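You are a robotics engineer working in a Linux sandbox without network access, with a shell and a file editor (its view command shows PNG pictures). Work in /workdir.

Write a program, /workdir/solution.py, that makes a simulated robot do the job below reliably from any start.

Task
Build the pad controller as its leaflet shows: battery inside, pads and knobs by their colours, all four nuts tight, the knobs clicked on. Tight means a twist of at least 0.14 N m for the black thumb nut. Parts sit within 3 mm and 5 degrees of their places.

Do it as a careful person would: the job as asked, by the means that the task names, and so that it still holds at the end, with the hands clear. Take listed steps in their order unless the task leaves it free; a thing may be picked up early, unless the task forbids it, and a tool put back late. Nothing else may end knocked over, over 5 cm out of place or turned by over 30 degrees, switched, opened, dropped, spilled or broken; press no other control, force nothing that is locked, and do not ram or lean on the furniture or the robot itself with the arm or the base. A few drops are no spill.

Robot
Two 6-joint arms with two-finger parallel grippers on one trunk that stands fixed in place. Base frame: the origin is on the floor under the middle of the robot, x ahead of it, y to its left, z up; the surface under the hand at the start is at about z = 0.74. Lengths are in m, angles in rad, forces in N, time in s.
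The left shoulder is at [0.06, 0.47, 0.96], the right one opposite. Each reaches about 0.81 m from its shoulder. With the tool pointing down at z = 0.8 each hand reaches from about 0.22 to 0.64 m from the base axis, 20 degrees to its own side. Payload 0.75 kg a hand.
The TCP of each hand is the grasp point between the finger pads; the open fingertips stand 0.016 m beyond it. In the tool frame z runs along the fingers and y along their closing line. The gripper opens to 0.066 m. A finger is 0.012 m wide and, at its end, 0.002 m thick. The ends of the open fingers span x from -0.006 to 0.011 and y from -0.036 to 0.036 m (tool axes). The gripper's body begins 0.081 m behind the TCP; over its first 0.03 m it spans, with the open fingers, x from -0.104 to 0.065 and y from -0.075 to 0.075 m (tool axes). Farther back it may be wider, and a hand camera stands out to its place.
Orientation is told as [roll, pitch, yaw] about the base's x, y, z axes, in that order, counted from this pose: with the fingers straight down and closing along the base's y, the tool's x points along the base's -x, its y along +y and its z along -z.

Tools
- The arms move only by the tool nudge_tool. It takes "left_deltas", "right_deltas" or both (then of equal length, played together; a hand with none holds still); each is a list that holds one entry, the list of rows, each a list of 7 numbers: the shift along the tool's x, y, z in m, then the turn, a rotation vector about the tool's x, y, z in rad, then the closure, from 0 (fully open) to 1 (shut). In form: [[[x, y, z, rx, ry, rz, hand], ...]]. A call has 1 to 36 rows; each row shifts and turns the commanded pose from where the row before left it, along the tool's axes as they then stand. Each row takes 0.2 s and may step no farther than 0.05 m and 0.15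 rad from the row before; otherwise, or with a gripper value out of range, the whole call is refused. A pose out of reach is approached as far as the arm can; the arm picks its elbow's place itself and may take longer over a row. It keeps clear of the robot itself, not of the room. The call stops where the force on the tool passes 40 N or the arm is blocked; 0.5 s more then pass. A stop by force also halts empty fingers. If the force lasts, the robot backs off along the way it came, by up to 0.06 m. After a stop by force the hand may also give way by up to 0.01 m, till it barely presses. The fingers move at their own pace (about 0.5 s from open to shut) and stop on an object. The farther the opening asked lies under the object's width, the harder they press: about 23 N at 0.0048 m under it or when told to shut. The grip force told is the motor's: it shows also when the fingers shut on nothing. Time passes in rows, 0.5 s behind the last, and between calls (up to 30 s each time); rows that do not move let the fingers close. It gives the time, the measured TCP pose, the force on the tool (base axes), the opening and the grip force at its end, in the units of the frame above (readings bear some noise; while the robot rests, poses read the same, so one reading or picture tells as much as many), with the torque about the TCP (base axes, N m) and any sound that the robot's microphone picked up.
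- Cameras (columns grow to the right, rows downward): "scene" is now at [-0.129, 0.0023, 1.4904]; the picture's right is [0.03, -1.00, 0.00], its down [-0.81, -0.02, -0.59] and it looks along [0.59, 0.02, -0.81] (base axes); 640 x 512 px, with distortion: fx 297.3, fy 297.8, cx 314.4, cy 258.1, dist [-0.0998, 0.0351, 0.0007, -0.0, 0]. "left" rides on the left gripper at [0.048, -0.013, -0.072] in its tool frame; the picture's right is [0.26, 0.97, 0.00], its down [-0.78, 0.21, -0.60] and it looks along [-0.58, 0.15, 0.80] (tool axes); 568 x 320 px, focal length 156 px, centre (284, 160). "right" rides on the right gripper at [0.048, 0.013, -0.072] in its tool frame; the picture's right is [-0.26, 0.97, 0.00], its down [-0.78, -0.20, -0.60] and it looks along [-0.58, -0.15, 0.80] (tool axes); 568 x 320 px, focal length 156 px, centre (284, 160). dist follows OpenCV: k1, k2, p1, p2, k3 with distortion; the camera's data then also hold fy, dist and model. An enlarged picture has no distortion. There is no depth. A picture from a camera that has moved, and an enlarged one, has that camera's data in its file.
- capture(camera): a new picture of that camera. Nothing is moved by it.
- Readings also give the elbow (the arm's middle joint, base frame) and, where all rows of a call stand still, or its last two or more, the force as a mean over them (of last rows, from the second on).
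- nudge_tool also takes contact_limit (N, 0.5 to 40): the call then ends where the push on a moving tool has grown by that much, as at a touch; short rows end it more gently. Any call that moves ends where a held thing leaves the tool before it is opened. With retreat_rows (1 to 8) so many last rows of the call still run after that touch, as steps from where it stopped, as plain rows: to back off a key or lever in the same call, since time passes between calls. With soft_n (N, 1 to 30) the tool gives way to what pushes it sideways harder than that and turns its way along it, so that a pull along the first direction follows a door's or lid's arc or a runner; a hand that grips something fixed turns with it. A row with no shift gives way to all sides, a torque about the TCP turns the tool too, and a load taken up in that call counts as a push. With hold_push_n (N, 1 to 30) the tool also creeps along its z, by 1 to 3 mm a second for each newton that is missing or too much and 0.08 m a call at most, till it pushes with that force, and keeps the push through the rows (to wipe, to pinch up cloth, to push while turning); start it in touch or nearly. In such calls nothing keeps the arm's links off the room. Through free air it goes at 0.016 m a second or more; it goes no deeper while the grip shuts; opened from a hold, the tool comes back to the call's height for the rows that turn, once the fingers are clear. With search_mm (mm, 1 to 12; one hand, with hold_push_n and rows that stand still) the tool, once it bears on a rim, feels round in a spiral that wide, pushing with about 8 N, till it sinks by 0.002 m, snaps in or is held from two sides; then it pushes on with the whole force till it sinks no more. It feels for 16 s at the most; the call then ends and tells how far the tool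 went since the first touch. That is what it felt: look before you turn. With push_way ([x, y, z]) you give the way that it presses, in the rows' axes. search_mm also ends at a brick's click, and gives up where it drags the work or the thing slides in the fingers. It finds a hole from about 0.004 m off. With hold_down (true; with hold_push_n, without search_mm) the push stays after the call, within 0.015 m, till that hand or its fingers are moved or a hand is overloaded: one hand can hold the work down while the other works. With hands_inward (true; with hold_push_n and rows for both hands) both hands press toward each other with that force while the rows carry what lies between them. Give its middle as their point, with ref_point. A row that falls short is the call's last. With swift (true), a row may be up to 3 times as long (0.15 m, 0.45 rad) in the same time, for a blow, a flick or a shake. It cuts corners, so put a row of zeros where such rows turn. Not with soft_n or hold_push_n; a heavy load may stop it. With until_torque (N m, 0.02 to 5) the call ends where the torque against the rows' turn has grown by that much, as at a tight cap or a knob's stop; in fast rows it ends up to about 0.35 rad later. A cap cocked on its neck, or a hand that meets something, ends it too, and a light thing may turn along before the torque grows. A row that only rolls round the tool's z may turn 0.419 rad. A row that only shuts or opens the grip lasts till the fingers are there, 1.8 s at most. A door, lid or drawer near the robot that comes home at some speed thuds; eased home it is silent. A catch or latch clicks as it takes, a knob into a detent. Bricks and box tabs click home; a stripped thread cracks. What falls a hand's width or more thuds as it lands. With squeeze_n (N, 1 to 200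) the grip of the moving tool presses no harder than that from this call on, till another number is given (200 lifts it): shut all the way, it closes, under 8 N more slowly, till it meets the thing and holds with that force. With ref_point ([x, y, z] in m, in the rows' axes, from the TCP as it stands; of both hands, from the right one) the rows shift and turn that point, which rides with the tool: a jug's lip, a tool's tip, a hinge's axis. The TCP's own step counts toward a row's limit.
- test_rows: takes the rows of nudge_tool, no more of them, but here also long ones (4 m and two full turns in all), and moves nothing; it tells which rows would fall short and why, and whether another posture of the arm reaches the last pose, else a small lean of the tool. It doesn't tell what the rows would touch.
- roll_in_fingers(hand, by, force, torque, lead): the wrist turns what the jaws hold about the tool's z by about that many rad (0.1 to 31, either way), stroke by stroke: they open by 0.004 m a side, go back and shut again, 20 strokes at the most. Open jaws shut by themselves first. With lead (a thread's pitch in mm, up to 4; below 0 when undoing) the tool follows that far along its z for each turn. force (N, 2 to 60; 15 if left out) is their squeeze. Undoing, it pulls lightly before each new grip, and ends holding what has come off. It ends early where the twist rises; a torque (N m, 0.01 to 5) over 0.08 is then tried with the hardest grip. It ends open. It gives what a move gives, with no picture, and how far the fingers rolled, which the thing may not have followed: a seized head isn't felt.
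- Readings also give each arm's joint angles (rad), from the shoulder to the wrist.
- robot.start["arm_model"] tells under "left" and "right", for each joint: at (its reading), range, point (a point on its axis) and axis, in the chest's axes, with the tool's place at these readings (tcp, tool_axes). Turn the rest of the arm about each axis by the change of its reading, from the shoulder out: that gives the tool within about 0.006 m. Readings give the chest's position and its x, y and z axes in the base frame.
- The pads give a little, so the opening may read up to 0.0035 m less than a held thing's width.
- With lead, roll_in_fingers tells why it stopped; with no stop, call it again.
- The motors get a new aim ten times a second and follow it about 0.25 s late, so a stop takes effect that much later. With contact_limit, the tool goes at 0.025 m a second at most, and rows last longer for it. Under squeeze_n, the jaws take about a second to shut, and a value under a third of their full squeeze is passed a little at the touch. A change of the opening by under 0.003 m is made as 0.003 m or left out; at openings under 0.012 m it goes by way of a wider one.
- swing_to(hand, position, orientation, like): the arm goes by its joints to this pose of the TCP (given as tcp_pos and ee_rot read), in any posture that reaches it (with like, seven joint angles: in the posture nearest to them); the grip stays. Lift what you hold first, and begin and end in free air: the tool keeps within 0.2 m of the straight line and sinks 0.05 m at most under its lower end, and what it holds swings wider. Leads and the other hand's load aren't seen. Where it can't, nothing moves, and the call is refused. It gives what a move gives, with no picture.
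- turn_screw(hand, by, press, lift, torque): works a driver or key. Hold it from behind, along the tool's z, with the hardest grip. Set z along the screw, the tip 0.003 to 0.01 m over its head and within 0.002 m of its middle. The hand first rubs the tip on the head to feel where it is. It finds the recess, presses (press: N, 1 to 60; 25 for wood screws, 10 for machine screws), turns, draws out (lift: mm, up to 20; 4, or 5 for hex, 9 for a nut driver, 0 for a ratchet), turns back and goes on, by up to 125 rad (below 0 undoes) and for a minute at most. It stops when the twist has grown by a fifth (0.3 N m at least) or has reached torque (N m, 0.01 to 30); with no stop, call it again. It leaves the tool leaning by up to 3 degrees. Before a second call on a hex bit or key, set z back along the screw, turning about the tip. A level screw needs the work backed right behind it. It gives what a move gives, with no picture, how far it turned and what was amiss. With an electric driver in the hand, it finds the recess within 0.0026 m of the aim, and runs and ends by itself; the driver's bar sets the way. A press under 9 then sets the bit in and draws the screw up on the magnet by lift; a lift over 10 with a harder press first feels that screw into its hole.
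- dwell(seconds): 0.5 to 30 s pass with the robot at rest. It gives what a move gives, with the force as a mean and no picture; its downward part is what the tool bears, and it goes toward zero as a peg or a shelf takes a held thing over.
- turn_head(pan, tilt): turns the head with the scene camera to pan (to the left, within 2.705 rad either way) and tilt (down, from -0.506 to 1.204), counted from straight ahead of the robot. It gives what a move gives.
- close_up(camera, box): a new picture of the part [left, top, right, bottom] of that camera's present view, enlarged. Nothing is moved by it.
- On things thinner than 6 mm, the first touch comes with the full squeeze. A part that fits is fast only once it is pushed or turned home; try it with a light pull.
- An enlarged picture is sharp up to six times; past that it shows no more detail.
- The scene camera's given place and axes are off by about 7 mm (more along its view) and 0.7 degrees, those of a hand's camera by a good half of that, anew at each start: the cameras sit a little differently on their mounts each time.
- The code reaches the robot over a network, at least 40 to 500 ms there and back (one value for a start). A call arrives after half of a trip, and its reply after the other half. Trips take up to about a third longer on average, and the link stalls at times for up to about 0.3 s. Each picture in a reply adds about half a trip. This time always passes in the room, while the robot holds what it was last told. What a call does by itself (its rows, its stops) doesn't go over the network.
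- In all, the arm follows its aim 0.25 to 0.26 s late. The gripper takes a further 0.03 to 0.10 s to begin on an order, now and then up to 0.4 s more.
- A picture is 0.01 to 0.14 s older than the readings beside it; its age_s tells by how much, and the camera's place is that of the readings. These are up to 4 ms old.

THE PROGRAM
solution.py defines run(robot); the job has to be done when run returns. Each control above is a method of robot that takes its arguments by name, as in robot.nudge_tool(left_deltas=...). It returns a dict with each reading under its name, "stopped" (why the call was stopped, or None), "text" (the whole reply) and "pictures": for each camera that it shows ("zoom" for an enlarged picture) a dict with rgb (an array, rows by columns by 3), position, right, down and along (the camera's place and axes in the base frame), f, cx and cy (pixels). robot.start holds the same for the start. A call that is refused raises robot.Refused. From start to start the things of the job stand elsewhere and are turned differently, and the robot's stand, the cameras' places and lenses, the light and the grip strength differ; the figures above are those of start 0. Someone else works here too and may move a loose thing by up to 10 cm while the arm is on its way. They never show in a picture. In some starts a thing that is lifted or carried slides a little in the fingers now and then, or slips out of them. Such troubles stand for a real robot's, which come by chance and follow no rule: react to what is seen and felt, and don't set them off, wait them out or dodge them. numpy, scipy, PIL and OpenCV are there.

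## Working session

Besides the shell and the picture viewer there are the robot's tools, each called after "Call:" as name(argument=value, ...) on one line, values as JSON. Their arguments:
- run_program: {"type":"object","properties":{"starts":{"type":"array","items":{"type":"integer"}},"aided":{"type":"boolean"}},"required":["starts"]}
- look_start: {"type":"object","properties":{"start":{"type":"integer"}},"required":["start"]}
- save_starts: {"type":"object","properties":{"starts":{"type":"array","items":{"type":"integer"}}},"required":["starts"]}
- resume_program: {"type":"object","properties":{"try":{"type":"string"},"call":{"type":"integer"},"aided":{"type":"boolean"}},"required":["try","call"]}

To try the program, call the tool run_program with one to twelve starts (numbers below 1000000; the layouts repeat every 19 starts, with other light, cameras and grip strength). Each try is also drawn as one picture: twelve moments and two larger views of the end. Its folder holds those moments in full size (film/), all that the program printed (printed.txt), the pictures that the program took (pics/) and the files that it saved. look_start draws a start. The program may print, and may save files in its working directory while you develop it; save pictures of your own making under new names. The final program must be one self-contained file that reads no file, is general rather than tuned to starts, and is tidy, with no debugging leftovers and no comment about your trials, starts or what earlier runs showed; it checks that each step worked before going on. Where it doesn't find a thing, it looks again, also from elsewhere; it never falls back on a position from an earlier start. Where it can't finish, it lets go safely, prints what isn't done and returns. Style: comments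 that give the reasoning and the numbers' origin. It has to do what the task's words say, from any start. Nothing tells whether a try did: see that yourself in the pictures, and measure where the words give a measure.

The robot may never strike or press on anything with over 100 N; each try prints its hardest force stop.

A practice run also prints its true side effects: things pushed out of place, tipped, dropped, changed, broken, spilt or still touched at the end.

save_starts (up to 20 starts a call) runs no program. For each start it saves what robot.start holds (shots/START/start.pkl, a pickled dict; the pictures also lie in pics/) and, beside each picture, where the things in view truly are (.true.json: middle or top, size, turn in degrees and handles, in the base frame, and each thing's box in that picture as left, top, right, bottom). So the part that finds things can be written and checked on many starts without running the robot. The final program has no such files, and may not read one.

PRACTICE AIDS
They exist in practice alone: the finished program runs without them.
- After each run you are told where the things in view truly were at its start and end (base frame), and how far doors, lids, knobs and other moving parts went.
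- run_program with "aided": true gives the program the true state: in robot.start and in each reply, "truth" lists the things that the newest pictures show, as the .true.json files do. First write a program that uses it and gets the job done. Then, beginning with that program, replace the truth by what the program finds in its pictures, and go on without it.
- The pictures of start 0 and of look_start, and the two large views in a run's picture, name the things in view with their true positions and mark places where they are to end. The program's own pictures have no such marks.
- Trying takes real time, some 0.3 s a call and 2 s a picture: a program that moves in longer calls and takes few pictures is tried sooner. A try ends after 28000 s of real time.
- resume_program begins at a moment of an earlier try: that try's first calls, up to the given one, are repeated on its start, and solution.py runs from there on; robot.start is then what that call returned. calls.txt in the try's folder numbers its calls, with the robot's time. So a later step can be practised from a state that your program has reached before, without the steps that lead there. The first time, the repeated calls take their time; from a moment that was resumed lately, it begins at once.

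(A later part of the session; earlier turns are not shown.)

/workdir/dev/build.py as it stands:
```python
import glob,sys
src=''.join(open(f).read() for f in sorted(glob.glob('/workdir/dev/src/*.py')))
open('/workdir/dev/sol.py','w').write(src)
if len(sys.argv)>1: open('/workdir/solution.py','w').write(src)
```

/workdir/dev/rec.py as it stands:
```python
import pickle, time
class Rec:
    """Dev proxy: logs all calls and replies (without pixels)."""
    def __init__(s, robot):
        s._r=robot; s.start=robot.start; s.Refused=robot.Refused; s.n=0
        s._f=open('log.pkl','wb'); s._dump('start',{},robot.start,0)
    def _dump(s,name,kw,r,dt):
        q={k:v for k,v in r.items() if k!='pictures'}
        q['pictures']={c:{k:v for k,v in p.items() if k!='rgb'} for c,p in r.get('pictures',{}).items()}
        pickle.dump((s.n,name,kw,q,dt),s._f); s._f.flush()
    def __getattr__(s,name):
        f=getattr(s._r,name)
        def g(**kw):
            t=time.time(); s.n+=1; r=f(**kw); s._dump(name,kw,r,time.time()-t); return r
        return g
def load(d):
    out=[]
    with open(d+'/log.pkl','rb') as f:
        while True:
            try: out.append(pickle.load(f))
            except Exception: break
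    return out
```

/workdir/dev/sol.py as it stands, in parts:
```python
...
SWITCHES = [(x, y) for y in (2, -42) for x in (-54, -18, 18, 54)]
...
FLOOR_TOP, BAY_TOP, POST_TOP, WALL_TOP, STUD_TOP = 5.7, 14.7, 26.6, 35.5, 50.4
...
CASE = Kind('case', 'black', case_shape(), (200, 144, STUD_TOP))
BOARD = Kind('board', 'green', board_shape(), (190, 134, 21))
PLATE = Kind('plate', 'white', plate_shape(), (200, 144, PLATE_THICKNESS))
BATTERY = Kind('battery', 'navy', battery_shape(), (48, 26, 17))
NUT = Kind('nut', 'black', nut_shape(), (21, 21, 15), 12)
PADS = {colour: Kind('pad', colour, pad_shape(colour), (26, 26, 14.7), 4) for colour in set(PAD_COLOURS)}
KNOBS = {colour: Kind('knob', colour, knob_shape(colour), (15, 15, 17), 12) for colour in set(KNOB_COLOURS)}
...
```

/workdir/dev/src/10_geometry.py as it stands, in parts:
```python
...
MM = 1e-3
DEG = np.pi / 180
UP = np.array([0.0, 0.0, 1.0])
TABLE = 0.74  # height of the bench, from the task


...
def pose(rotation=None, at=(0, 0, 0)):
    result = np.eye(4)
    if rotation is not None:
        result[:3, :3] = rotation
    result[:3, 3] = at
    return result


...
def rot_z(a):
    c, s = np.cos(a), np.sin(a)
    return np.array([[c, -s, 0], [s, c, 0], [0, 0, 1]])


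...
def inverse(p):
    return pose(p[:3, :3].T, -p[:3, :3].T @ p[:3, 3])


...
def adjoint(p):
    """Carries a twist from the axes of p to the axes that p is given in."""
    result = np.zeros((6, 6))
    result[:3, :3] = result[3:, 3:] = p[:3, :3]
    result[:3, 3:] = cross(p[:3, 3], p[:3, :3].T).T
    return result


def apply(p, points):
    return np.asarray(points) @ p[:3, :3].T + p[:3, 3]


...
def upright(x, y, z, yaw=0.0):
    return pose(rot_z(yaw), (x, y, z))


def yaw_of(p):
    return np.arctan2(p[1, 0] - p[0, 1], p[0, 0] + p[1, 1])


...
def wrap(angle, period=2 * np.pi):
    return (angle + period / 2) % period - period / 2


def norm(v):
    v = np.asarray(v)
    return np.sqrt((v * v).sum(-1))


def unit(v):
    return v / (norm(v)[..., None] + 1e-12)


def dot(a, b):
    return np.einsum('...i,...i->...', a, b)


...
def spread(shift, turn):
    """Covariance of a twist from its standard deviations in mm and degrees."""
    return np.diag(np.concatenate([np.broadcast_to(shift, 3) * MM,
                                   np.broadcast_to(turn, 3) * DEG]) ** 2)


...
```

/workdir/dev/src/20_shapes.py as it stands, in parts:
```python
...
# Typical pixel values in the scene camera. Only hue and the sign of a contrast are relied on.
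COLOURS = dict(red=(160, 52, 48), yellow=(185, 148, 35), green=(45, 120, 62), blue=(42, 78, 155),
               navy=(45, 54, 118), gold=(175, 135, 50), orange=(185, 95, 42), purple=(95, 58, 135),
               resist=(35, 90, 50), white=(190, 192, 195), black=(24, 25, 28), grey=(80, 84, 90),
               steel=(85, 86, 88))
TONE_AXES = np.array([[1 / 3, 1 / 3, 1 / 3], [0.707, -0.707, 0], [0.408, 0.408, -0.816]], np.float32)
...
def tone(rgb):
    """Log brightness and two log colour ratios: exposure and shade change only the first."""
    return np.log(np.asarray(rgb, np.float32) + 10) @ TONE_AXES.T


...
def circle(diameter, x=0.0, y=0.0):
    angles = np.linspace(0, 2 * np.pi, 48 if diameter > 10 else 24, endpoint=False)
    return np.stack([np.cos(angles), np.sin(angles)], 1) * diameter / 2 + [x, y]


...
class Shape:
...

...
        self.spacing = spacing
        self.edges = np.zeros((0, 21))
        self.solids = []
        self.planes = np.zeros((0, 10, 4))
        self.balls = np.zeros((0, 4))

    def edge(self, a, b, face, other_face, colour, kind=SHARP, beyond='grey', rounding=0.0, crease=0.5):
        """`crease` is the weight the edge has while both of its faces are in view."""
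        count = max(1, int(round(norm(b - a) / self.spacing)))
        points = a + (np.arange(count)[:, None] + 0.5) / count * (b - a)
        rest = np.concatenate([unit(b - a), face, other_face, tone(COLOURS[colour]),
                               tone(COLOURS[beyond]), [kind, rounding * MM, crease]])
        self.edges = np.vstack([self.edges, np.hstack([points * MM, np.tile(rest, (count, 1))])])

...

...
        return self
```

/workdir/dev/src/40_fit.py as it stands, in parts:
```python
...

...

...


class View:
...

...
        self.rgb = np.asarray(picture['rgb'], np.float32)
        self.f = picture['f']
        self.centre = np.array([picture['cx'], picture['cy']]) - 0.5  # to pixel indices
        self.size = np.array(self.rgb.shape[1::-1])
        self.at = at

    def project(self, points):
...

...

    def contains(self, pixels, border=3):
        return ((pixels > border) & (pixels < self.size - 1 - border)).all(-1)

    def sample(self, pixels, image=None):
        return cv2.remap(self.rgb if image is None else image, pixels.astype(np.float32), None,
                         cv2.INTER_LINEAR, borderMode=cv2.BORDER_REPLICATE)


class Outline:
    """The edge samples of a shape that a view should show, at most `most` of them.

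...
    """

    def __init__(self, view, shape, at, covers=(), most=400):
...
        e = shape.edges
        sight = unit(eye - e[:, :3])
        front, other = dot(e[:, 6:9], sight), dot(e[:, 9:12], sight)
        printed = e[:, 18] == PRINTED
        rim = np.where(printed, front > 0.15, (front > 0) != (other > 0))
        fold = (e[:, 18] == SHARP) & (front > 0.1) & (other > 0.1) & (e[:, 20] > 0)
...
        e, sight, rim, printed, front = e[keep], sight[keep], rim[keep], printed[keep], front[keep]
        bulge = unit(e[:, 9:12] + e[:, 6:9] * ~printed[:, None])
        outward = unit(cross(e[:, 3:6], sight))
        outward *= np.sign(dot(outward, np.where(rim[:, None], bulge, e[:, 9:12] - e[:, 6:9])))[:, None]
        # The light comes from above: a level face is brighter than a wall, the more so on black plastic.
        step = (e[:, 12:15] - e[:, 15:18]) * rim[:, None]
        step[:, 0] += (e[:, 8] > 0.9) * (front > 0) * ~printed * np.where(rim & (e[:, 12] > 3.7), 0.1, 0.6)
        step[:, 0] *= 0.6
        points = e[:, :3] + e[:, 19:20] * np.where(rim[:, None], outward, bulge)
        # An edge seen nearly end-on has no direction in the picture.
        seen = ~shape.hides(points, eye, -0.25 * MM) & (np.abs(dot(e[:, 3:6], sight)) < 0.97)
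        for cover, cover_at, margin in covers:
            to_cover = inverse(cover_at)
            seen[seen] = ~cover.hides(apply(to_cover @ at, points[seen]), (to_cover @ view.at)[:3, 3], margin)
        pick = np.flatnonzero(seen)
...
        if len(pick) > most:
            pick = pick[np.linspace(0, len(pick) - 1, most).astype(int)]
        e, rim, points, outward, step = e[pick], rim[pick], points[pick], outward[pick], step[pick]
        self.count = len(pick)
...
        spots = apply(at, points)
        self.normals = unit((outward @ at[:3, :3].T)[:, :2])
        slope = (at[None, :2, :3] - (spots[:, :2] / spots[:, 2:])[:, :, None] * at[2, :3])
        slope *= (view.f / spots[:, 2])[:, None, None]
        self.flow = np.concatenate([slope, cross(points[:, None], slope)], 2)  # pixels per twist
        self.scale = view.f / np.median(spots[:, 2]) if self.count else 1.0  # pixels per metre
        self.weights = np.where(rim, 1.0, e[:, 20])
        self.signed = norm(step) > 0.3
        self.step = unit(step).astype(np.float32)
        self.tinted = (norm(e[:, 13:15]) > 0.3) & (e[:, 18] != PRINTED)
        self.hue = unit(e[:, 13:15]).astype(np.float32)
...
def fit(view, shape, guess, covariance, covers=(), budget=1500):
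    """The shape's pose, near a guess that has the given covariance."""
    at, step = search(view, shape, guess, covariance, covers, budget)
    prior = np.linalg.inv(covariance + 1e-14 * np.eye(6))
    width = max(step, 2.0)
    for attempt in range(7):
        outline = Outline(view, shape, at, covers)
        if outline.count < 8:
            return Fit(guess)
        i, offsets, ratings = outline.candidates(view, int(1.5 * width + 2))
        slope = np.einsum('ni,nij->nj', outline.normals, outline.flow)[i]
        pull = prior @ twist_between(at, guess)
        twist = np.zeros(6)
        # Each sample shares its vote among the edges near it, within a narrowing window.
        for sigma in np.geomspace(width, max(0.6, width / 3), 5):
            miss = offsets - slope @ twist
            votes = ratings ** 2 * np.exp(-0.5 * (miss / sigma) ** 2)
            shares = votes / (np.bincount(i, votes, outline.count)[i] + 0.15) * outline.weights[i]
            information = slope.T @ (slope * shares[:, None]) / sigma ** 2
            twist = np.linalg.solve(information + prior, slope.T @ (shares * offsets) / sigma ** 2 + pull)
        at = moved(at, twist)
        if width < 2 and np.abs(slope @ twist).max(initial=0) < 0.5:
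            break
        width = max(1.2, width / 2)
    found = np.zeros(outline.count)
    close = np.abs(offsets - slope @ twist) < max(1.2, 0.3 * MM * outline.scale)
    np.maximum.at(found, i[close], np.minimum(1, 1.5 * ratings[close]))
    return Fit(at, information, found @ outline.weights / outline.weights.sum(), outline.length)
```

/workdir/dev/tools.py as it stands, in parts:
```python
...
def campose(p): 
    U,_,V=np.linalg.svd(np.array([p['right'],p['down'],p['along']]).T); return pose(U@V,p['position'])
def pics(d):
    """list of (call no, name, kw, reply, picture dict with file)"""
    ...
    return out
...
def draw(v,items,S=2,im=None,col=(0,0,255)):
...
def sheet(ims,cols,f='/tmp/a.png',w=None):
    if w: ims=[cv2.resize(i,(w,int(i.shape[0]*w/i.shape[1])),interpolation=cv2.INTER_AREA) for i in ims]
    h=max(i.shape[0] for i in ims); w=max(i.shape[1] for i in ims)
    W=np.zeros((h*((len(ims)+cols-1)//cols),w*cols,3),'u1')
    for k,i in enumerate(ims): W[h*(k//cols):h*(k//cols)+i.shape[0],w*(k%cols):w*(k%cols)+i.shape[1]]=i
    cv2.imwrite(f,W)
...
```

```bash
cd /workdir; python - <<'E'
p='dev/src/20_shapes.py'; s=open(p).read()
s=s.replace("red=(165, 40, 40), yellow=(195, 155, 20), green=(40, 125, 55), blue=(35, 75, 165),","red=(160, 52, 48), yellow=(185, 148, 35), green=(45, 120, 62), blue=(42, 78, 155),").replace("navy=(45, 50, 130)","navy=(45, 54, 118)").replace("orange=(190, 90, 35), purple=(95, 50, 140)","orange=(185, 95, 42), purple=(95, 58, 135)")
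s+='''
    def add(self, other, at):
        """Take in another shape that has the pose `at` in this one's axes."""
        edges, planes, balls = other.edges.copy(), other.planes.copy(), other.balls.copy()
        edges[:, :12] = (edges[:, :12].reshape(-1, 3) @ at[:3, :3].T).reshape(-1, 12)
        edges[:, :3] += at[:3, 3]
        planes[..., :3] = planes[..., :3] @ at[:3, :3].T
        planes[..., 3] += planes[..., :3] @ at[:3, 3]
        balls[:, :3] = apply(at, balls[:, :3])
        self.edges, self.balls = np.vstack([self.edges, edges]), np.vstack([self.balls, balls])
        self.planes = np.concatenate([self.planes, planes])
        self.solids += [apply(at, corners) for corners in other.solids]
        return self
'''
s=s.replace("def __init__(self, spacing):","def __init__(self, spacing=2.0):")
open(p,'w').write(s)
p='dev/src/10_geometry.py'; s=open(p).read()
s+='''

def level_spread(p, shift, turn):
    """The same for the pose p, with the deviations given along the axes that p is given in."""
    to_own = adjoint(pose(p[:3, :3].T))
    return to_own @ spread(shift, turn) @ to_own.T
'''
open(p,'w').write(s)
p='dev/src/40_fit.py'; s=open(p).read()
old=s[s.index("class View:"):s.index("    def contains(")]
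new='''class Camera:
    def __init__(self, robot, name):
        self.robot, self.name = robot, name
        data = robot.start['pictures'][name]
        self.f, self.centre = data['f'], np.array([data['cx'], data['cy']])
        self.size = np.array(np.shape(data['rgb'])[1::-1])
        self.barrel = data.get('dist', (0, 0))[:2]
        left, _, right = np.linalg.svd(np.array([data['right'], data['down'], data['along']]).T)
        self.start_pose = pose(left @ right, data['position'])

    def view(self, at, points):
        """An enlarged picture that frames the points, from the camera at the pose `at`."""
        spots = apply(inverse(at), points)
        flat = spots[:, :2] / np.maximum(spots[:, 2:], 0.01)
        square = np.minimum(dot(flat, flat), 2)[:, None]
        pixels = self.f * flat * (1 + self.barrel[0] * square + self.barrel[1] * square ** 2) + self.centre
        low, high = np.clip([pixels.min(0), pixels.max(0)], 0, self.size)
        half = self.size * np.clip(((high - low) / self.size).max(), 1 / 6, 0.95) / 2
        middle = np.clip((low + high) / 2, half, self.size - half)
        box = np.concatenate([middle - half, middle + half]).round(2)
        return View(self.robot.close_up(camera=self.name, box=box.tolist())['pictures']['zoom'], at)


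class View:
    """An enlarged picture, which is a plain pinhole picture, and its camera's pose."""

    def __init__(self, picture, at):
        self.rgb = np.asarray(picture['rgb'], np.float32)
        self.f = picture['f']
        self.centre = np.array([picture['cx'], picture['cy']]) - 0.5  # to pixel indices
        self.size = np.array(self.rgb.shape[1::-1])
        self.at = at

    def project(self, points):
        spots = apply(inverse(self.at), points)
        return self.f * spots[..., :2] / np.maximum(spots[..., 2:], 1e-3) + self.centre

    def hit(self, pixel, z):
        """Where a pixel's ray meets the level z."""
        ray = self.at[:3, :3] @ [*(pixel - self.centre) / self.f, 1]
        return self.at[:3, 3] + ray * (z - self.at[2, 3]) / ray[2]

'''
s=s.replace(old,new)
s=s.replace('''    Poses are in the camera's axes; `covers` lists (shape, pose, margin) of things in the way.
''','''    `covers` lists (shape, pose, margin) of other things that may be in the way.
''')
s=s.replace("""        eye = inverse(at)[:3, 3]
        e = shape.edges
""","""        eye = (inverse(at) @ view.at)[:3, 3]
        e = shape.edges
""")
s=s.replace("""        keep = (rim | fold) & view.contains(view.project(apply(at, e[:, :3])))
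""","""        keep = np.flatnonzero((rim | fold) & view.contains(view.project(apply(at, e[:, :3]))))
        stride = 1 + len(keep) // (4 * most)
        keep = keep[::stride]
""")
s=s.replace("to_cover[:3, 3], margin)","(to_cover @ view.at)[:3, 3], margin)")
s=s.replace("self.length = len(pick) * shape.spacing * MM","self.length = len(pick) * stride * shape.spacing * MM")
s=s.replace("""        spots = apply(at, points)
        self.pixels = view.project(spots)
""","""        self.pixels = view.project(apply(at, points))
        at = inverse(view.at) @ at
        spots = apply(at, points)
""")
s=s.replace("The shape's pose in the camera's axes, near a guess that has the given covariance.","The shape's pose, near a guess that has the given covariance.")
open(p,'w').write(s)
p='dev/tools.py'; s=open(p).read()
s=s.replace("def view(p): return View({**p,'rgb':cv2.imread(p['file'])[...,::-1]})","def view(p,at=None): return View({**p,'rgb':cv2.imread(p['file'])[...,::-1]},np.eye(4) if at is None else at)")
open(p,'w').write(s)
E
cat > dev/src/50_finding.py <<'E'


# ---------------------------------------------------------------------------------------------
# Finding parts anywhere on the bench. Pictures are flattened into a plan seen from above; colour
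# proposes places there, and the edge fit has the last word.
# ---------------------------------------------------------------------------------------------

CELL = 1.5 * MM
PLAN_CORNER, PLAN_SIZE = np.array([0.15, -0.63]), np.array([498, 840])  # all that the arms can reach
PLAN_POINTS = np.moveaxis(np.indices(PLAN_SIZE, np.float32), 0, -1) * np.float32(CELL) + np.float32(PLAN_CORNER)


def cells(points):
    index = np.rint((np.asarray(points)[..., :2] - PLAN_CORNER) / CELL).astype(int)
    index = np.clip(index, 0, PLAN_SIZE - 1)
    return index[..., 0], index[..., 1]


def paint(plan, points, value):
    """Fill the points' convex hull."""
    corners = np.rint(16 * (points[:, :2] - PLAN_CORNER) / CELL)[:, ::-1].astype(np.int32)
    cv2.fillConvexPoly(plan, cv2.convexHull(corners), float(value), shift=4)
    return plan


def disc(radius):
    reach = int(radius / CELL)
    return np.uint8(np.hypot(*np.mgrid[-reach:reach + 1, -reach:reach + 1]) <= radius / CELL)


def ramp(value, zero, one):
    return np.clip((value - zero) / (one - zero), 0, 1)


def hue_match(tones, colour, width):
    """0 to 1: how far tones have a colour's hue, to within `width` degrees, and half its strength."""
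    tint = tone(COLOURS[colour])[1:]
    strength = norm(tones[..., 1:]) + 1e-6
    cosine = tones[..., 1:] @ unit(tint) / strength
    return np.float32(ramp(cosine, np.cos(1.5 * width * DEG), np.cos(0.7 * width * DEG))
                      * ramp(strength / norm(tint), 0.3, 0.6))


class Part:
    def __init__(self, kind, at, support=1.0):
        self.kind, self.at, self.support = kind, at, support

    @property
    def middle(self):
        return apply(self.at, self.kind.middle)

    @property
    def corners(self):
        return apply(self.at, self.kind.corners)


class Plan:
    """Views from one camera pose, flattened onto the bench."""

    def __init__(self, views):
        self.views, self.eye = views, views[0].at[:3, 3]
        rgb = np.zeros((*PLAN_SIZE, 3), np.float32)
        self.seen = np.zeros(PLAN_SIZE, bool)
        for view in views:
            pixels = view.project(np.insert(PLAN_POINTS, 2, TABLE, -1))
            inside, flat = view.contains(pixels, 1), view.sample(pixels)
            both = inside & self.seen
            gain = rgb[both].mean() / flat[both].mean() if both.sum() > 100 else 1
            rgb[inside] = gain * flat[inside]
            self.seen |= inside
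        rgb[~self.seen] = np.median(rgb[self.seen][::50], 0)
        self.tones = tone(cv2.GaussianBlur(rgb, (0, 0), 0.7))
        # The bench is the commonest grey in the middle; its tint is the camera's colour cast.
        middle = (np.abs(PLAN_POINTS - [0.5, 0]) < [0.16, 0.4]).all(-1)
        self.tones -= np.median(self.tones[middle & (norm(self.tones[..., 1:]) < 0.3)][::20], 0)
        self.tones[..., 1:] += tone(COLOURS['grey'])[1:]
        self.neutral = ramp(norm(self.tones[..., 1:]), 0.35, 0.22)

    def lifted(self, point, z):
        """A point at the level z that lies on the same ray as the given one."""
        return self.eye + (point - self.eye) * (z - self.eye[2]) / (point[..., 2:] - self.eye[2])

    def view_of(self, point):
        return min(self.views, key=lambda view: np.abs(view.project(point) / view.size - 0.5).max())

    def blot(self, parts, margin=0.0):
        """The cells that these parts hide."""
        blot = np.zeros(PLAN_SIZE, np.uint8)
        for part in parts:
            for corners in part.kind.shape.solids if part.kind is BOARD else [part.kind.corners]:
                paint(blot, self.lifted(apply(part.at, corners), TABLE), 1)
        return cv2.dilate(blot, disc(margin)) > 0

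    def large_guesses(self, kind, z):
        """Likely poses of a large part whose underside is near z, by matching a rough top view."""
        light = self.tones[..., 0]
        match = {BOARD: hue_match(self.tones, 'resist', 25), PLATE: ramp(light, 0.25, 0.55) * self.neutral,
                 CASE: ramp(light, -0.15, -0.55) * self.neutral}[kind]
        match = cv2.resize(np.float32(match), None, fx=1 / 3, fy=1 / 3, interpolation=cv2.INTER_AREA)
        grid = np.moveaxis(np.mgrid[-34:35, -34:35], 0, -1) * 3 * CELL
        blur = 14 * MM if kind is CASE else 2 * MM  # walls seen at a slant smear the case's outline
        yaws, scores = np.arange(0, 180 if kind is CASE else 360, 4) * DEG, []
        for yaw in yaws:
            local = grid @ rot_z(yaw)[:2, :2]
            beyond = (np.abs(local) - kind.size[:2] / 2).max(-1)
            windows = (np.abs(local[:, :, None] - np.array(SWITCHES) * MM).max(-1) < 14 * MM).any(-1)
            windows &= kind is not CASE
            inside, outside = (beyond < 0) & ~windows, (np.abs(beyond - blur - 6 * MM) < 6 * MM) | windows
            template = np.float32(inside / inside.sum() - outside / outside.sum())
            scores.append(cv2.filter2D(match, -1, template, borderType=cv2.BORDER_CONSTANT))
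        best, turn = np.max(scores, 0), np.argmax(scores, 0)
        for _ in range(3):
            i, j = np.unravel_index(best.argmax(), best.shape)
            if best[i, j] < 0.2:
                return
            cv2.circle(best, (int(j), int(i)), 12, 0, -1)
            spot = np.append(PLAN_POINTS[3 * i + 1, 3 * j + 1], TABLE)
            x, y, _ = self.lifted(spot, z + (WALL_TOP / 2 * MM if kind is CASE else 0))
            yield upright(x, y, z, yaws[turn[i, j]])

    def gold_end_first(self, case_at):
        """The empty case is nearly the same both ways round; the gold in its bay tells which it is."""
        def gold(at):
            line = np.linspace([-17, 0, FLOOR_TOP], [-17, 0, FLOOR_TOP + 17], 12) * MM
            return hue_match(self.tones[cells(self.lifted(apply(at, line), TABLE))], 'gold', 25).sum()
        return max((case_at, case_at @ upright(0, 0, 0, np.pi)), key=gold)

    def spots(self, colour, ignored):
        """Bench points round which a patch of this colour, as big as a small part, stands out."""
        if colour == 'black':
            around = cv2.medianBlur(np.uint8(np.clip(128 + 60 * self.tones[..., 0], 0, 255)), 41)
            match = ramp(self.tones[..., 0] - (around - np.float32(128)) / 60, -0.1, -0.6) * self.neutral
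        else:
            match = hue_match(self.tones, colour, 12)
        match = np.float32(match * ~ignored)
        score = cv2.GaussianBlur(match, (0, 0), 4) - 0.8 * cv2.blur(match, (45, 45))
        peaks = np.argwhere((score == cv2.dilate(score, np.ones((11, 11)))) & (score > 0.25))
        for i, j in peaks[np.argsort(-score[tuple(peaks.T)])][:24]:
            window = np.s_[max(i - 24, 0):i + 25, max(j - 24, 0):j + 25]
            labels = cv2.connectedComponents(np.uint8(cv2.blur(match[window], (3, 3)) > 0.4))[1]
            own = (labels == labels[min(i, 24), min(j, 24)]) & (labels > 0)
            spot = PLAN_POINTS[i, j]
            # On a long or evenly coloured patch the peak wanders; its centre of area doesn't.
            if colour != 'black' and 0 < own.sum() * CELL ** 2 < (46 * MM) ** 2:
                spot = PLAN_POINTS[window][own].mean(0)
            yield np.append(spot, TABLE)

    def try_small(self, kind, spot, covers):
        view = self.view_of(spot)
        x, y, _ = self.lifted(spot, TABLE + kind.middle[2])
        yaws = {12: [0], 4: [0, 45], 1: range(0, 360, 60)}[kind.turns]
        turn = 0 if kind.round else 12
        guesses = [upright(x, y, TABLE, yaw * DEG) @ pose(at=(-5.5 * MM * (kind is BATTERY), 0, 0)) for yaw in yaws]
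        best = max((fit(view, kind.shape, guess, spread([2, 2, 0.2], [0.2, 0.2, turn]), covers, 500)
                    for guess in guesses), key=lambda found: found.support)
        return Part(kind, best.at, best.support)

    def small_parts(self, kinds, large_parts):
        ignored = self.blot(large_parts, 2 * MM) | ~self.seen
        covers = [(part.kind.shape, part.at, MM) for part in large_parts]
        spots = {colour: list(self.spots(colour, ignored)) for colour in {kind.colour for kind in kinds}}
        tried = [self.try_small(kind, spot, covers) for kind in set(kinds) for spot in spots[kind.colour]]
        found = []
        for part in sorted(tried, key=lambda part: -part.support):
            if part.support > 0.6 and all(norm(part.middle - other.middle) > 13 * MM for other in found):
                found.append(part)
        return found
E
python dev/build.py; cat > /tmp/d1.py <<'E'
import sys; sys.path.insert(0,'dev')
import time
from tools import *
KINDS=[BATTERY,NUT,*PADS.values(),*KNOBS.values()]
ims=[]
for s in (19,20,21,22,23,24,26,30,32,34):
    P=pics(f'runs/006_start{s}'); T=P[0][3]['truth']; C=campose(P[1][4])
    t=time.time(); plan=Plan([view(p[4],C) for p in P[1:4]]); t1=time.time()
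    L=[]; txt=''
    for kind,z,k,cov in ((CASE,.74,5,spread([6,6,6],[.7,.7,4])),(BOARD,.75,6,spread([4,4,8],[6,6,3])),(PLATE,.758,7,spread([3,3,6],[.7,.7,2]))):
        v=view(P[k][4],C)
        for g in plan.large_guesses(kind,z):
            ray=np.r_[unit(apply(inverse(g),C[:3,3])),0,0,0]
            cov=cov.copy(); cov[2,2]=1e-6; cov+=np.outer(ray,ray)*.02**2
            if kind is CASE: g=plan.gold_end_first(g)
            f=fit(v,kind.shape,g,cov,budget=4000); f=fit(v,kind.shape,f.at,cov/4)
            tr=[x for x in T if x['name'].endswith(kind.name)][0]
            txt+=f' {kind} {f.support:.2f} d{np.round((f.at[:3,3]-g[:3,3])*1e3)} y{wrap(yaw_of(g)-tr["yaw"]*DEG)/DEG:.0f}/{wrap(yaw_of(f.at)-tr["yaw"]*DEG)/DEG:.0f}'
            L.append(Part(kind,f.at)); break
    t2=time.time(); S=plan.small_parts(KINDS,L); t3=time.time()
    print(s,txt,np.array([t1-t,t2-t1,t3-t2])); print('    ',len(S),' '.join(f'{p.kind.colour[:3]}{p.kind.name[0]}{p.support*100:.0f}' for p in sorted(S,key=lambda p:(p.kind.name,p.kind.colour))))
    im=np.uint8(np.clip(np.exp((plan.tones+[4.5,0,0])@np.linalg.inv(TONE_AXES).T)-10,0,255))[...,::-1].copy()
    for p in L+S:
        i,j=cells(plan.lifted(p.middle,TABLE)); cv2.circle(im,(int(j),int(i)),3 if p.kind.name=='knob' else 12,(0,0,255),1)
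    ims.append(im[::-1,::-1])
sheet(ims[:6],2)
E
python /tmp/d1.py
```

```text
19  case 0.93 d[-11.   2.  -6.] y-178/-179 board 0.94 d[-1. -2. -0.] y-1/0 plate 0.87 d[ 2. -0. -4.] y-1/0 [0.26 1.38 1.93]
     18 navb92 blak96 blak95 blak68 orak99 orak98 purk91 blan99 blan98 blan97 blan96 blan61 blan61 blup100 grep100 grep97 redp88 yelp100
20  case 0.91 d[-16.  -4.  -4.] y179/180 board 0.91 d[-7. -2.  6.] y-1/-1 plate 0.87 d[ 7. -2. -9.] y0/-0 [0.21 1.44 1.4 ]
     17 navb84 blak95 blak92 blak69 orak97 orak96 purk97 blan99 blan98 blan97 blan96 blup99 grep98 grep97 redp98 redp98 yelp100
21  case 0.21 d[-27.  16.  42.] y-73/-71 board 0.89 d[-10.  -1.   8.] y3/0 plate 0.99 d[-10.   4.   8.] y-2/0 [0.19 1.46 1.27]
     19 navb86 blak98 blak95 blak63 orak98 orak96 purk95 blan99 blan97 blan95 blan95 blup100 blup99 grep99 grep99 redp99 redp99 yelp99 yelp99
22  case 0.18 d[ 35.   8. -26.] y96/93 board 0.94 d[ 5.  6. -8.] y0/-1 plate 1.00 d[ 11.  -3. -14.] y1/-1 [0.19 1.39 1.5 ]
     19 navb83 blak95 blak90 blak68 blak67 blak60 orak97 orak97 purk91 blan97 blan96 blan96 blup98 blup97 grep97 grep87 redp100 redp100 yelp99
23  case 0.41 d[-3. -4. -8.] y90/90 board 0.93 d[-11.  -2.  12.] y2/0 plate 0.93 d[-5.  2.  3.] y2/0 [0.17 1.31 1.26]
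     17 navb86 blak96 blak95 orak98 orak98 purk94 blan97 blan96 blan96 blup92 blup89 grep99 grep98 redp100 redp99 yelp100 yelp97
24  case 0.24 d[ 12.   9. -16.] y-97/-96 plate 0.92 d[-2. -2. -1.] y-1/0 [0.18 1.33 2.29]
     22 navb94 blak96 blak87 blak67 blak62 orak98 orak97 purk94 blan98 blan98 blan96 blan64 blan63 blup98 blup97 grep97 grep70 grep62 redp100 redp63 yelp100 yelp88
26  case 0.93 d[  5.   1. -10.] y2/0 board 0.92 d[ 1. -1. -4.] y5/0 plate 0.85 d[ 12.  -5. -12.] y-2/-0 [0.18 1.4  1.78]
     22 navb80 blak95 blak95 orak97 orak97 orak94 purk93 purk87 blan99 blan97 blan96 blan96 blan62 blan62 blan62 blup100 blup95 grep99 grep97 redp100 redp85 yelp100
30  case 0.24 d[-18.   6.   6.] y90/88 board 0.94 d[3. 1. 2.] y1/0 plate 0.99 d[-2.  2. -1.] y1/-0 [0.18 1.37 1.64]
     20 navb83 blak94 blak88 orak98 orak98 purk94 blan99 blan98 blan96 blan96 blan62 blan62 blup100 blup96 grep100 grep99 redp100 redp98 yelp100 yelp100
32  case 0.95 d[ 11.   5. -17.] y2/0 board 0.87 d[  8.   4. -11.] y-2/0 plate 1.00 d[ 14.  -6. -14.] y-1/-0 [0.18 1.3  1.42]
     19 navb88 blak95 blak95 orak99 orak98 purk94 blan97 blan96 blan96 blan96 blan66 blup97 blup93 grep99 grep98 redp98 redp98 yelp99 yelp96
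34  case 0.93 d[-1.  2. -1.] y-2/-0 board 0.95 d[ 12.   4. -12.] y0/-1 plate 0.81 d[-1. -1. -0.] y1/-0 [0.19 1.34 1.98]
     23 navb100 blak95 blak91 blak61 orak99 orak97 purk96 blan98 blan96 blan96 blan96 blan66 blan65 blan61 blan60 blup97 blup94 grep99 grep98 redp100 redp98 yelp99 yelp97
```

View /tmp/a.png

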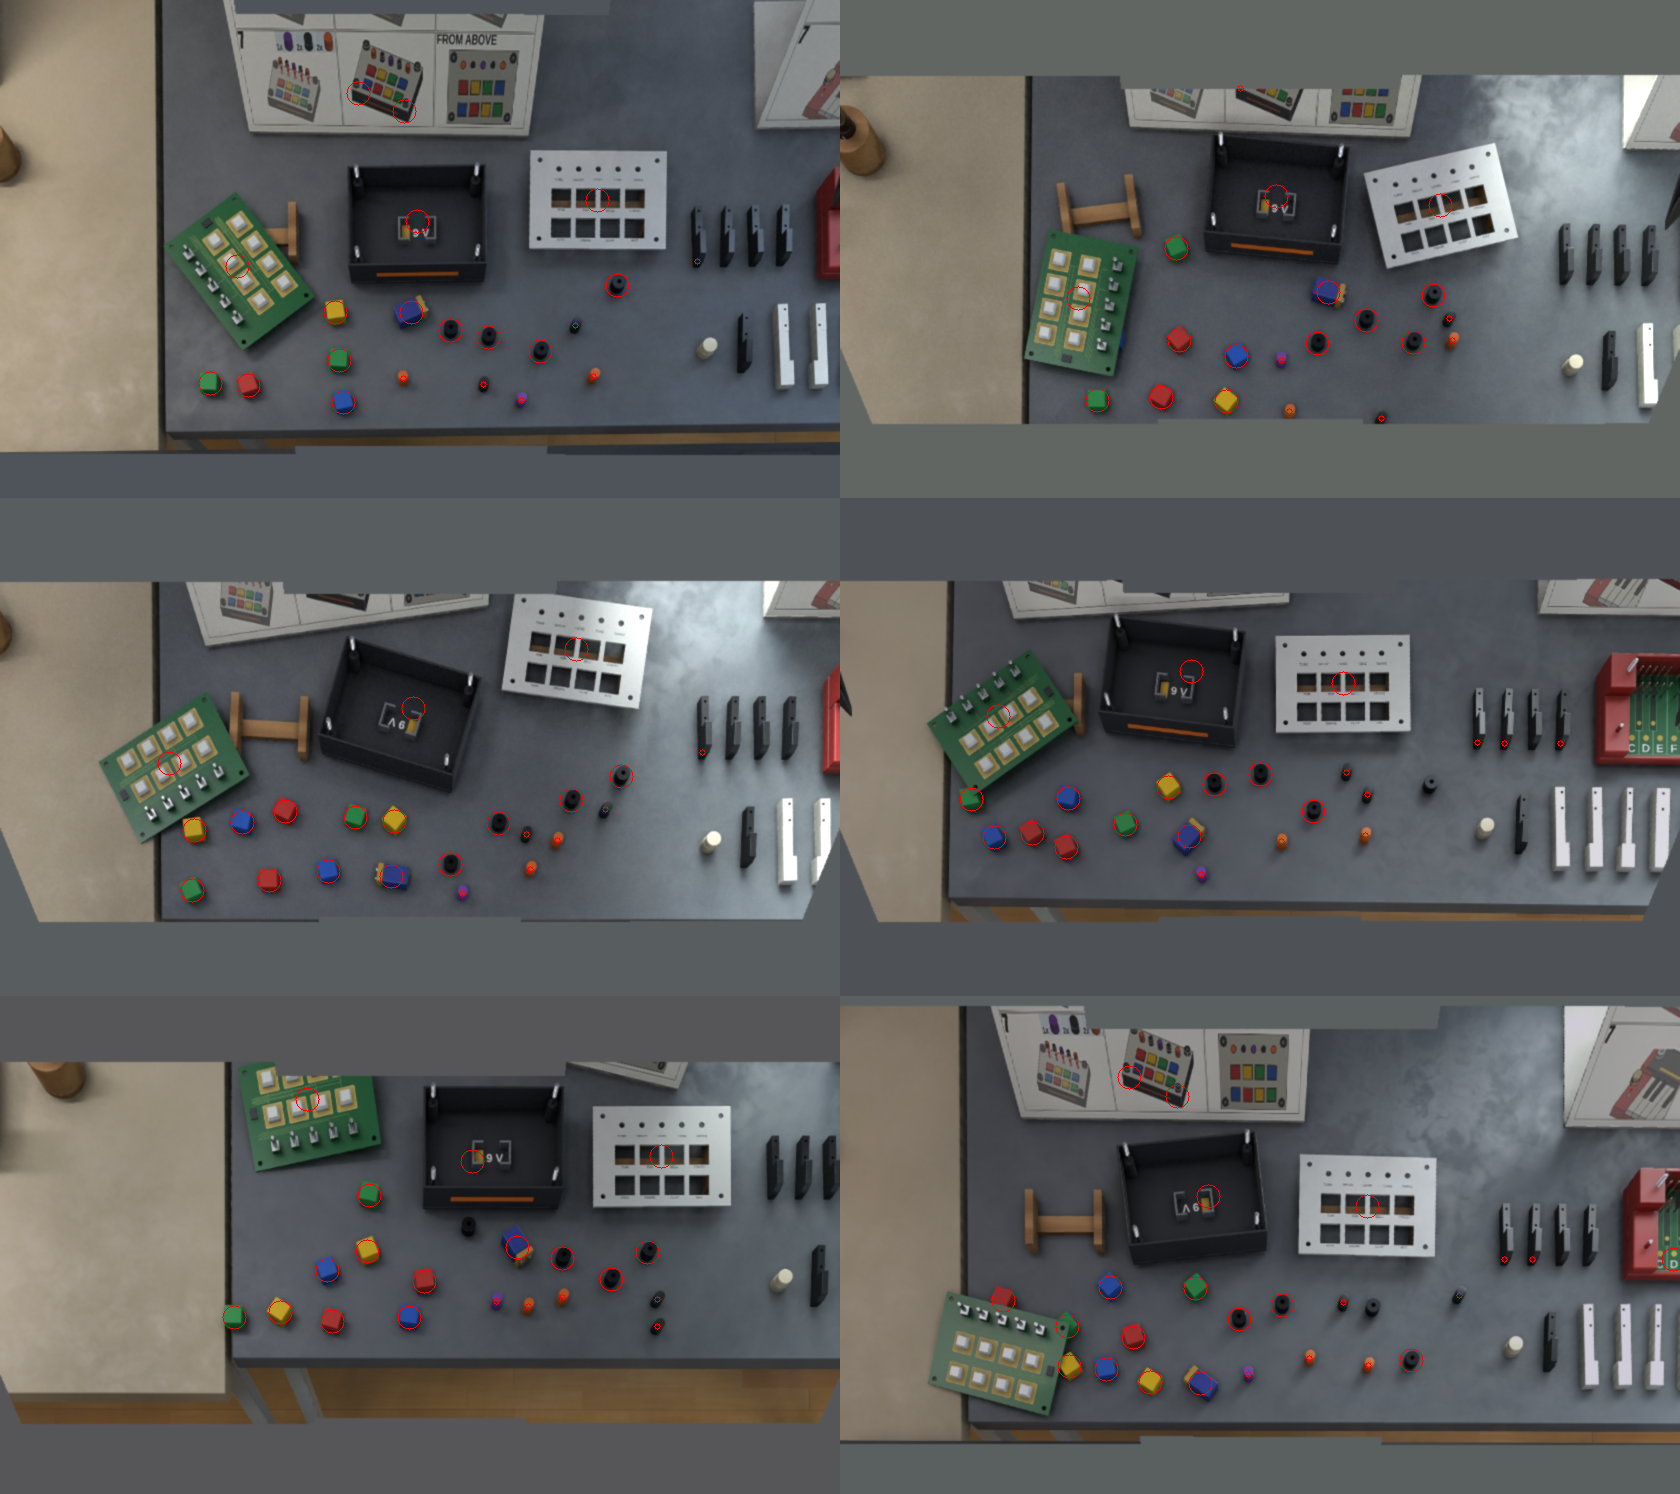

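```bash
cd /workdir; python - <<'E'
p='dev/src/50_finding.py'; s=open(p).read()
s=s.replace("""        blur = 14 * MM if kind is CASE else 2 * MM  # walls seen at a slant smear the case's outline
""","""        # Seen at a slant, the case's walls draw its outline out to the front and back.
        smear = np.array([[-16, 0], [16, 0]]) * MM * (kind is CASE)
""")
s=s.replace("""            local = grid @ rot_z(yaw)[:2, :2]
            beyond = (np.abs(local) - kind.size[:2] / 2).max(-1)
            windows = (np.abs(local[:, :, None] - np.array(SWITCHES) * MM).max(-1) < 14 * MM).any(-1)
""","""            local = (grid[:, :, None] + smear) @ rot_z(yaw)[:2, :2]
            beyond = (np.abs(local) - kind.size[:2] / 2).max(-1).min(-1)
            windows = (np.abs(local[:, :, :1] - np.array(SWITCHES) * MM).max(-1) < 14 * MM).any(-1)
""")
s=s.replace("(np.abs(beyond - blur - 6 * MM) < 6 * MM)","(np.abs(beyond - 8 * MM) < 6 * MM)")
s=s.replace("np.arange(0, 180 if kind is CASE else 360, 4)","np.arange(0, 180 if kind is CASE else 360, 6)")
s=s.replace("ramp(strength / norm(tint), 0.3, 0.6))","ramp(strength / norm(tint), 0.2, 0.45))").replace("degrees, and half its strength.","degrees; glare may pale it.")
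s=s.replace("spread([2, 2, 0.2], [0.2, 0.2, turn]), covers, 500)","spread([3, 3, 0.2], [0.2, 0.2, turn]), covers, 600)")
s=s.replace("ignored = self.blot(large_parts, 2 * MM) | ~self.seen","""# Beyond the arms' reach stand the leaflets, whose pictures of parts would pass for parts.
        far = np.min([norm(PLAN_POINTS - at[:2]) for at in SHOULDERS.values()], 0) > 0.76
        ignored = self.blot(large_parts, 2 * MM) | ~self.seen | far""")
s=s.replace("part.support > 0.6 and","part.support > 0.72 and")
s+='''
    def bare(self, parts):
        """The cells of the kit's own bench that are seen to be empty."""
        soft = cv2.GaussianBlur(self.tones, (0, 0), 0.8)
        edges = norm(cv2.morphologyEx(soft, cv2.MORPH_GRADIENT, np.ones((3, 3)))) > 0.17
        grey = (norm(self.tones[..., 1:] - tone(COLOURS['grey'])[1:]) < 0.15) & (self.tones[..., 0] > -0.6)
        # Opening the area stops it from leaking through a gap in an edge.
        even = cv2.morphologyEx(np.uint8(grey & self.seen & ~edges & ~self.blot(parts)), cv2.MORPH_OPEN, disc(4 * MM))
        labels = cv2.connectedComponents(even, connectivity=4)[1]
        beside = labels[self.blot(parts, 20 * MM)]
        return labels == np.bincount(beside[beside > 0], minlength=2)[1:].argmax() + 1
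'''
open(p,'w').write(s)
p='dev/src/10_geometry.py'; s=open(p).read()
s=s.replace("TABLE = 0.74  # height of the bench, from the task\n","TABLE = 0.74  # this and the shoulders' places are from the task\nSHOULDERS = dict(left=np.array([0.06, 0.47, 0.96]), right=np.array([0.06, -0.47, 0.96]))\n")
open(p,'w').write(s)
p='/tmp/d1.py'; s=open(p).read()
s=s.replace("            if kind is CASE: g=plan.gold_end_first(g)\n","").replace("f=fit(v,kind.shape,f.at,cov/4)","f=fit(v,kind.shape,plan.gold_end_first(f.at) if kind is CASE else f.at,spread(2,.7))")
s=s.replace("    for p in L+S:","    b=plan.bare(L+S); im[b]=im[b]*.6+[0,90,0]\n    for p in L+S:").replace("sheet(ims[:6],2)","sheet(ims[:9],3,w=620)")
open(p,'w').write(s)
E
python dev/build.py; python /tmp/d1.py
```

```text
19  case 0.95 d[ 6. -2. -6.] y-180/1 board 0.94 d[-1. -2. -0.] y-1/0 plate 0.86 d[ 2. -0. -4.] y1/0 [0.23 1.19 1.5 ]
     15 navb92 blak95 blak95 orak99 orak98 purk91 blan99 blan98 blan97 blan96 blup100 grep100 grep97 redp86 yelp100
20  case 0.93 d[-16.   0.  -4.] y179/-0 board 0.91 d[-7. -2.  6.] y-1/-1 plate 0.88 d[ 7. -2. -9.] y-2/-0 [0.22 1.23 1.57]
     16 navb84 blak93 blak92 orak98 orak97 purk97 blan99 blan98 blan97 blan96 blup99 grep98 grep97 redp98 redp98 yelp100
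21  case 0.89 d[-5.  9.  7.] y-1/0 board 0.89 d[-10.  -1.   8.] y3/0 plate 0.99 d[-10.   4.   8.] y2/0 [0.2  1.28 1.43]
     18 navb86 blak98 blak95 orak98 orak96 purk95 blan99 blan97 blan95 blan95 blup100 blup99 grep99 grep99 redp99 redp99 yelp99 yelp99
22  case 0.17 d[ 4. 14. 11.] y102/102 board 0.95 d[ 5.  2. -8.] y2/-1 plate 1.00 d[ 11.  -3. -14.] y-1/-1 [0.2  1.18 2.33]
     16 navb86 blak95 blak90 orak98 orak97 purk91 blan97 blan96 blan96 blup98 blup97 grep97 grep88 redp100 redp100 yelp99
23  case 0.42 d[-2. -9. -9.] y-96/-90 board 0.92 d[-11.  -2.  12.] y4/0 plate 0.93 d[-5.  2.  3.] y0/0 [0.18 1.19 1.98]
     17 navb86 blak97 blak95 orak98 orak98 purk94 blan97 blan96 blan96 blup93 blup89 grep99 grep97 redp99 redp99 yelp99 yelp97
24  case 0.24 d[-5.  5. -4.] y-91/-92 plate 0.93 d[-2. -2. -1.] y1/0 [0.21 1.21 1.95]
     16 navb94 blak96 blak85 orak98 orak97 purk94 blan99 blan98 blan98 blan96 blup97 blup97 grep97 redp100 yelp100 yelp87
26  case 0.93 d[  9.   1. -10.] y0/0 board 0.92 d[ 1. -1. -4.] y1/0 plate 0.85 d[ 12.  -5. -11.] y2/-0 [0.23 1.23 1.58]
     17 navb79 blak95 blak95 orak97 orak94 purk93 blan99 blan97 blan96 blan96 blup100 blup94 grep98 grep97 redp100 redp84 yelp100
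30  case 0.22 d[ 29.  -2. -29.] y88/87 board 0.94 d[3. 1. 2.] y-1/0 plate 0.99 d[-2. -3. -1.] y3/-0 [0.19 1.17 1.88]
     18 navb82 blak94 blak87 orak98 orak98 purk95 blan99 blan98 blan96 blan96 blup100 blup96 grep100 grep99 redp100 redp98 yelp100 yelp100
32  case 0.95 d[ 20.   1. -17.] y0/-0 board 0.87 d[  8.   4. -11.] y-2/0 plate 1.00 d[ 14.  -6. -14.] y-1/-0 [0.2  1.25 1.74]
     18 navb87 blak95 blak95 orak99 orak98 purk94 blan97 blan96 blan96 blan96 blup97 blup93 grep98 grep98 redp98 redp98 yelp99 yelp96
34  case 0.93 d[-1. -3. -1.] y-2/-0 board 0.96 d[ 12.   4. -12.] y2/-1 plate 0.80 d[-1. -1. -0.] y-1/-0 [0.21 1.22 1.88]
     18 navb100 blak94 blak91 orak99 orak97 purk96 blan98 blan96 blan96 blan96 blup97 blup94 grep98 grep97 redp100 redp98 yelp99 yelp96
```

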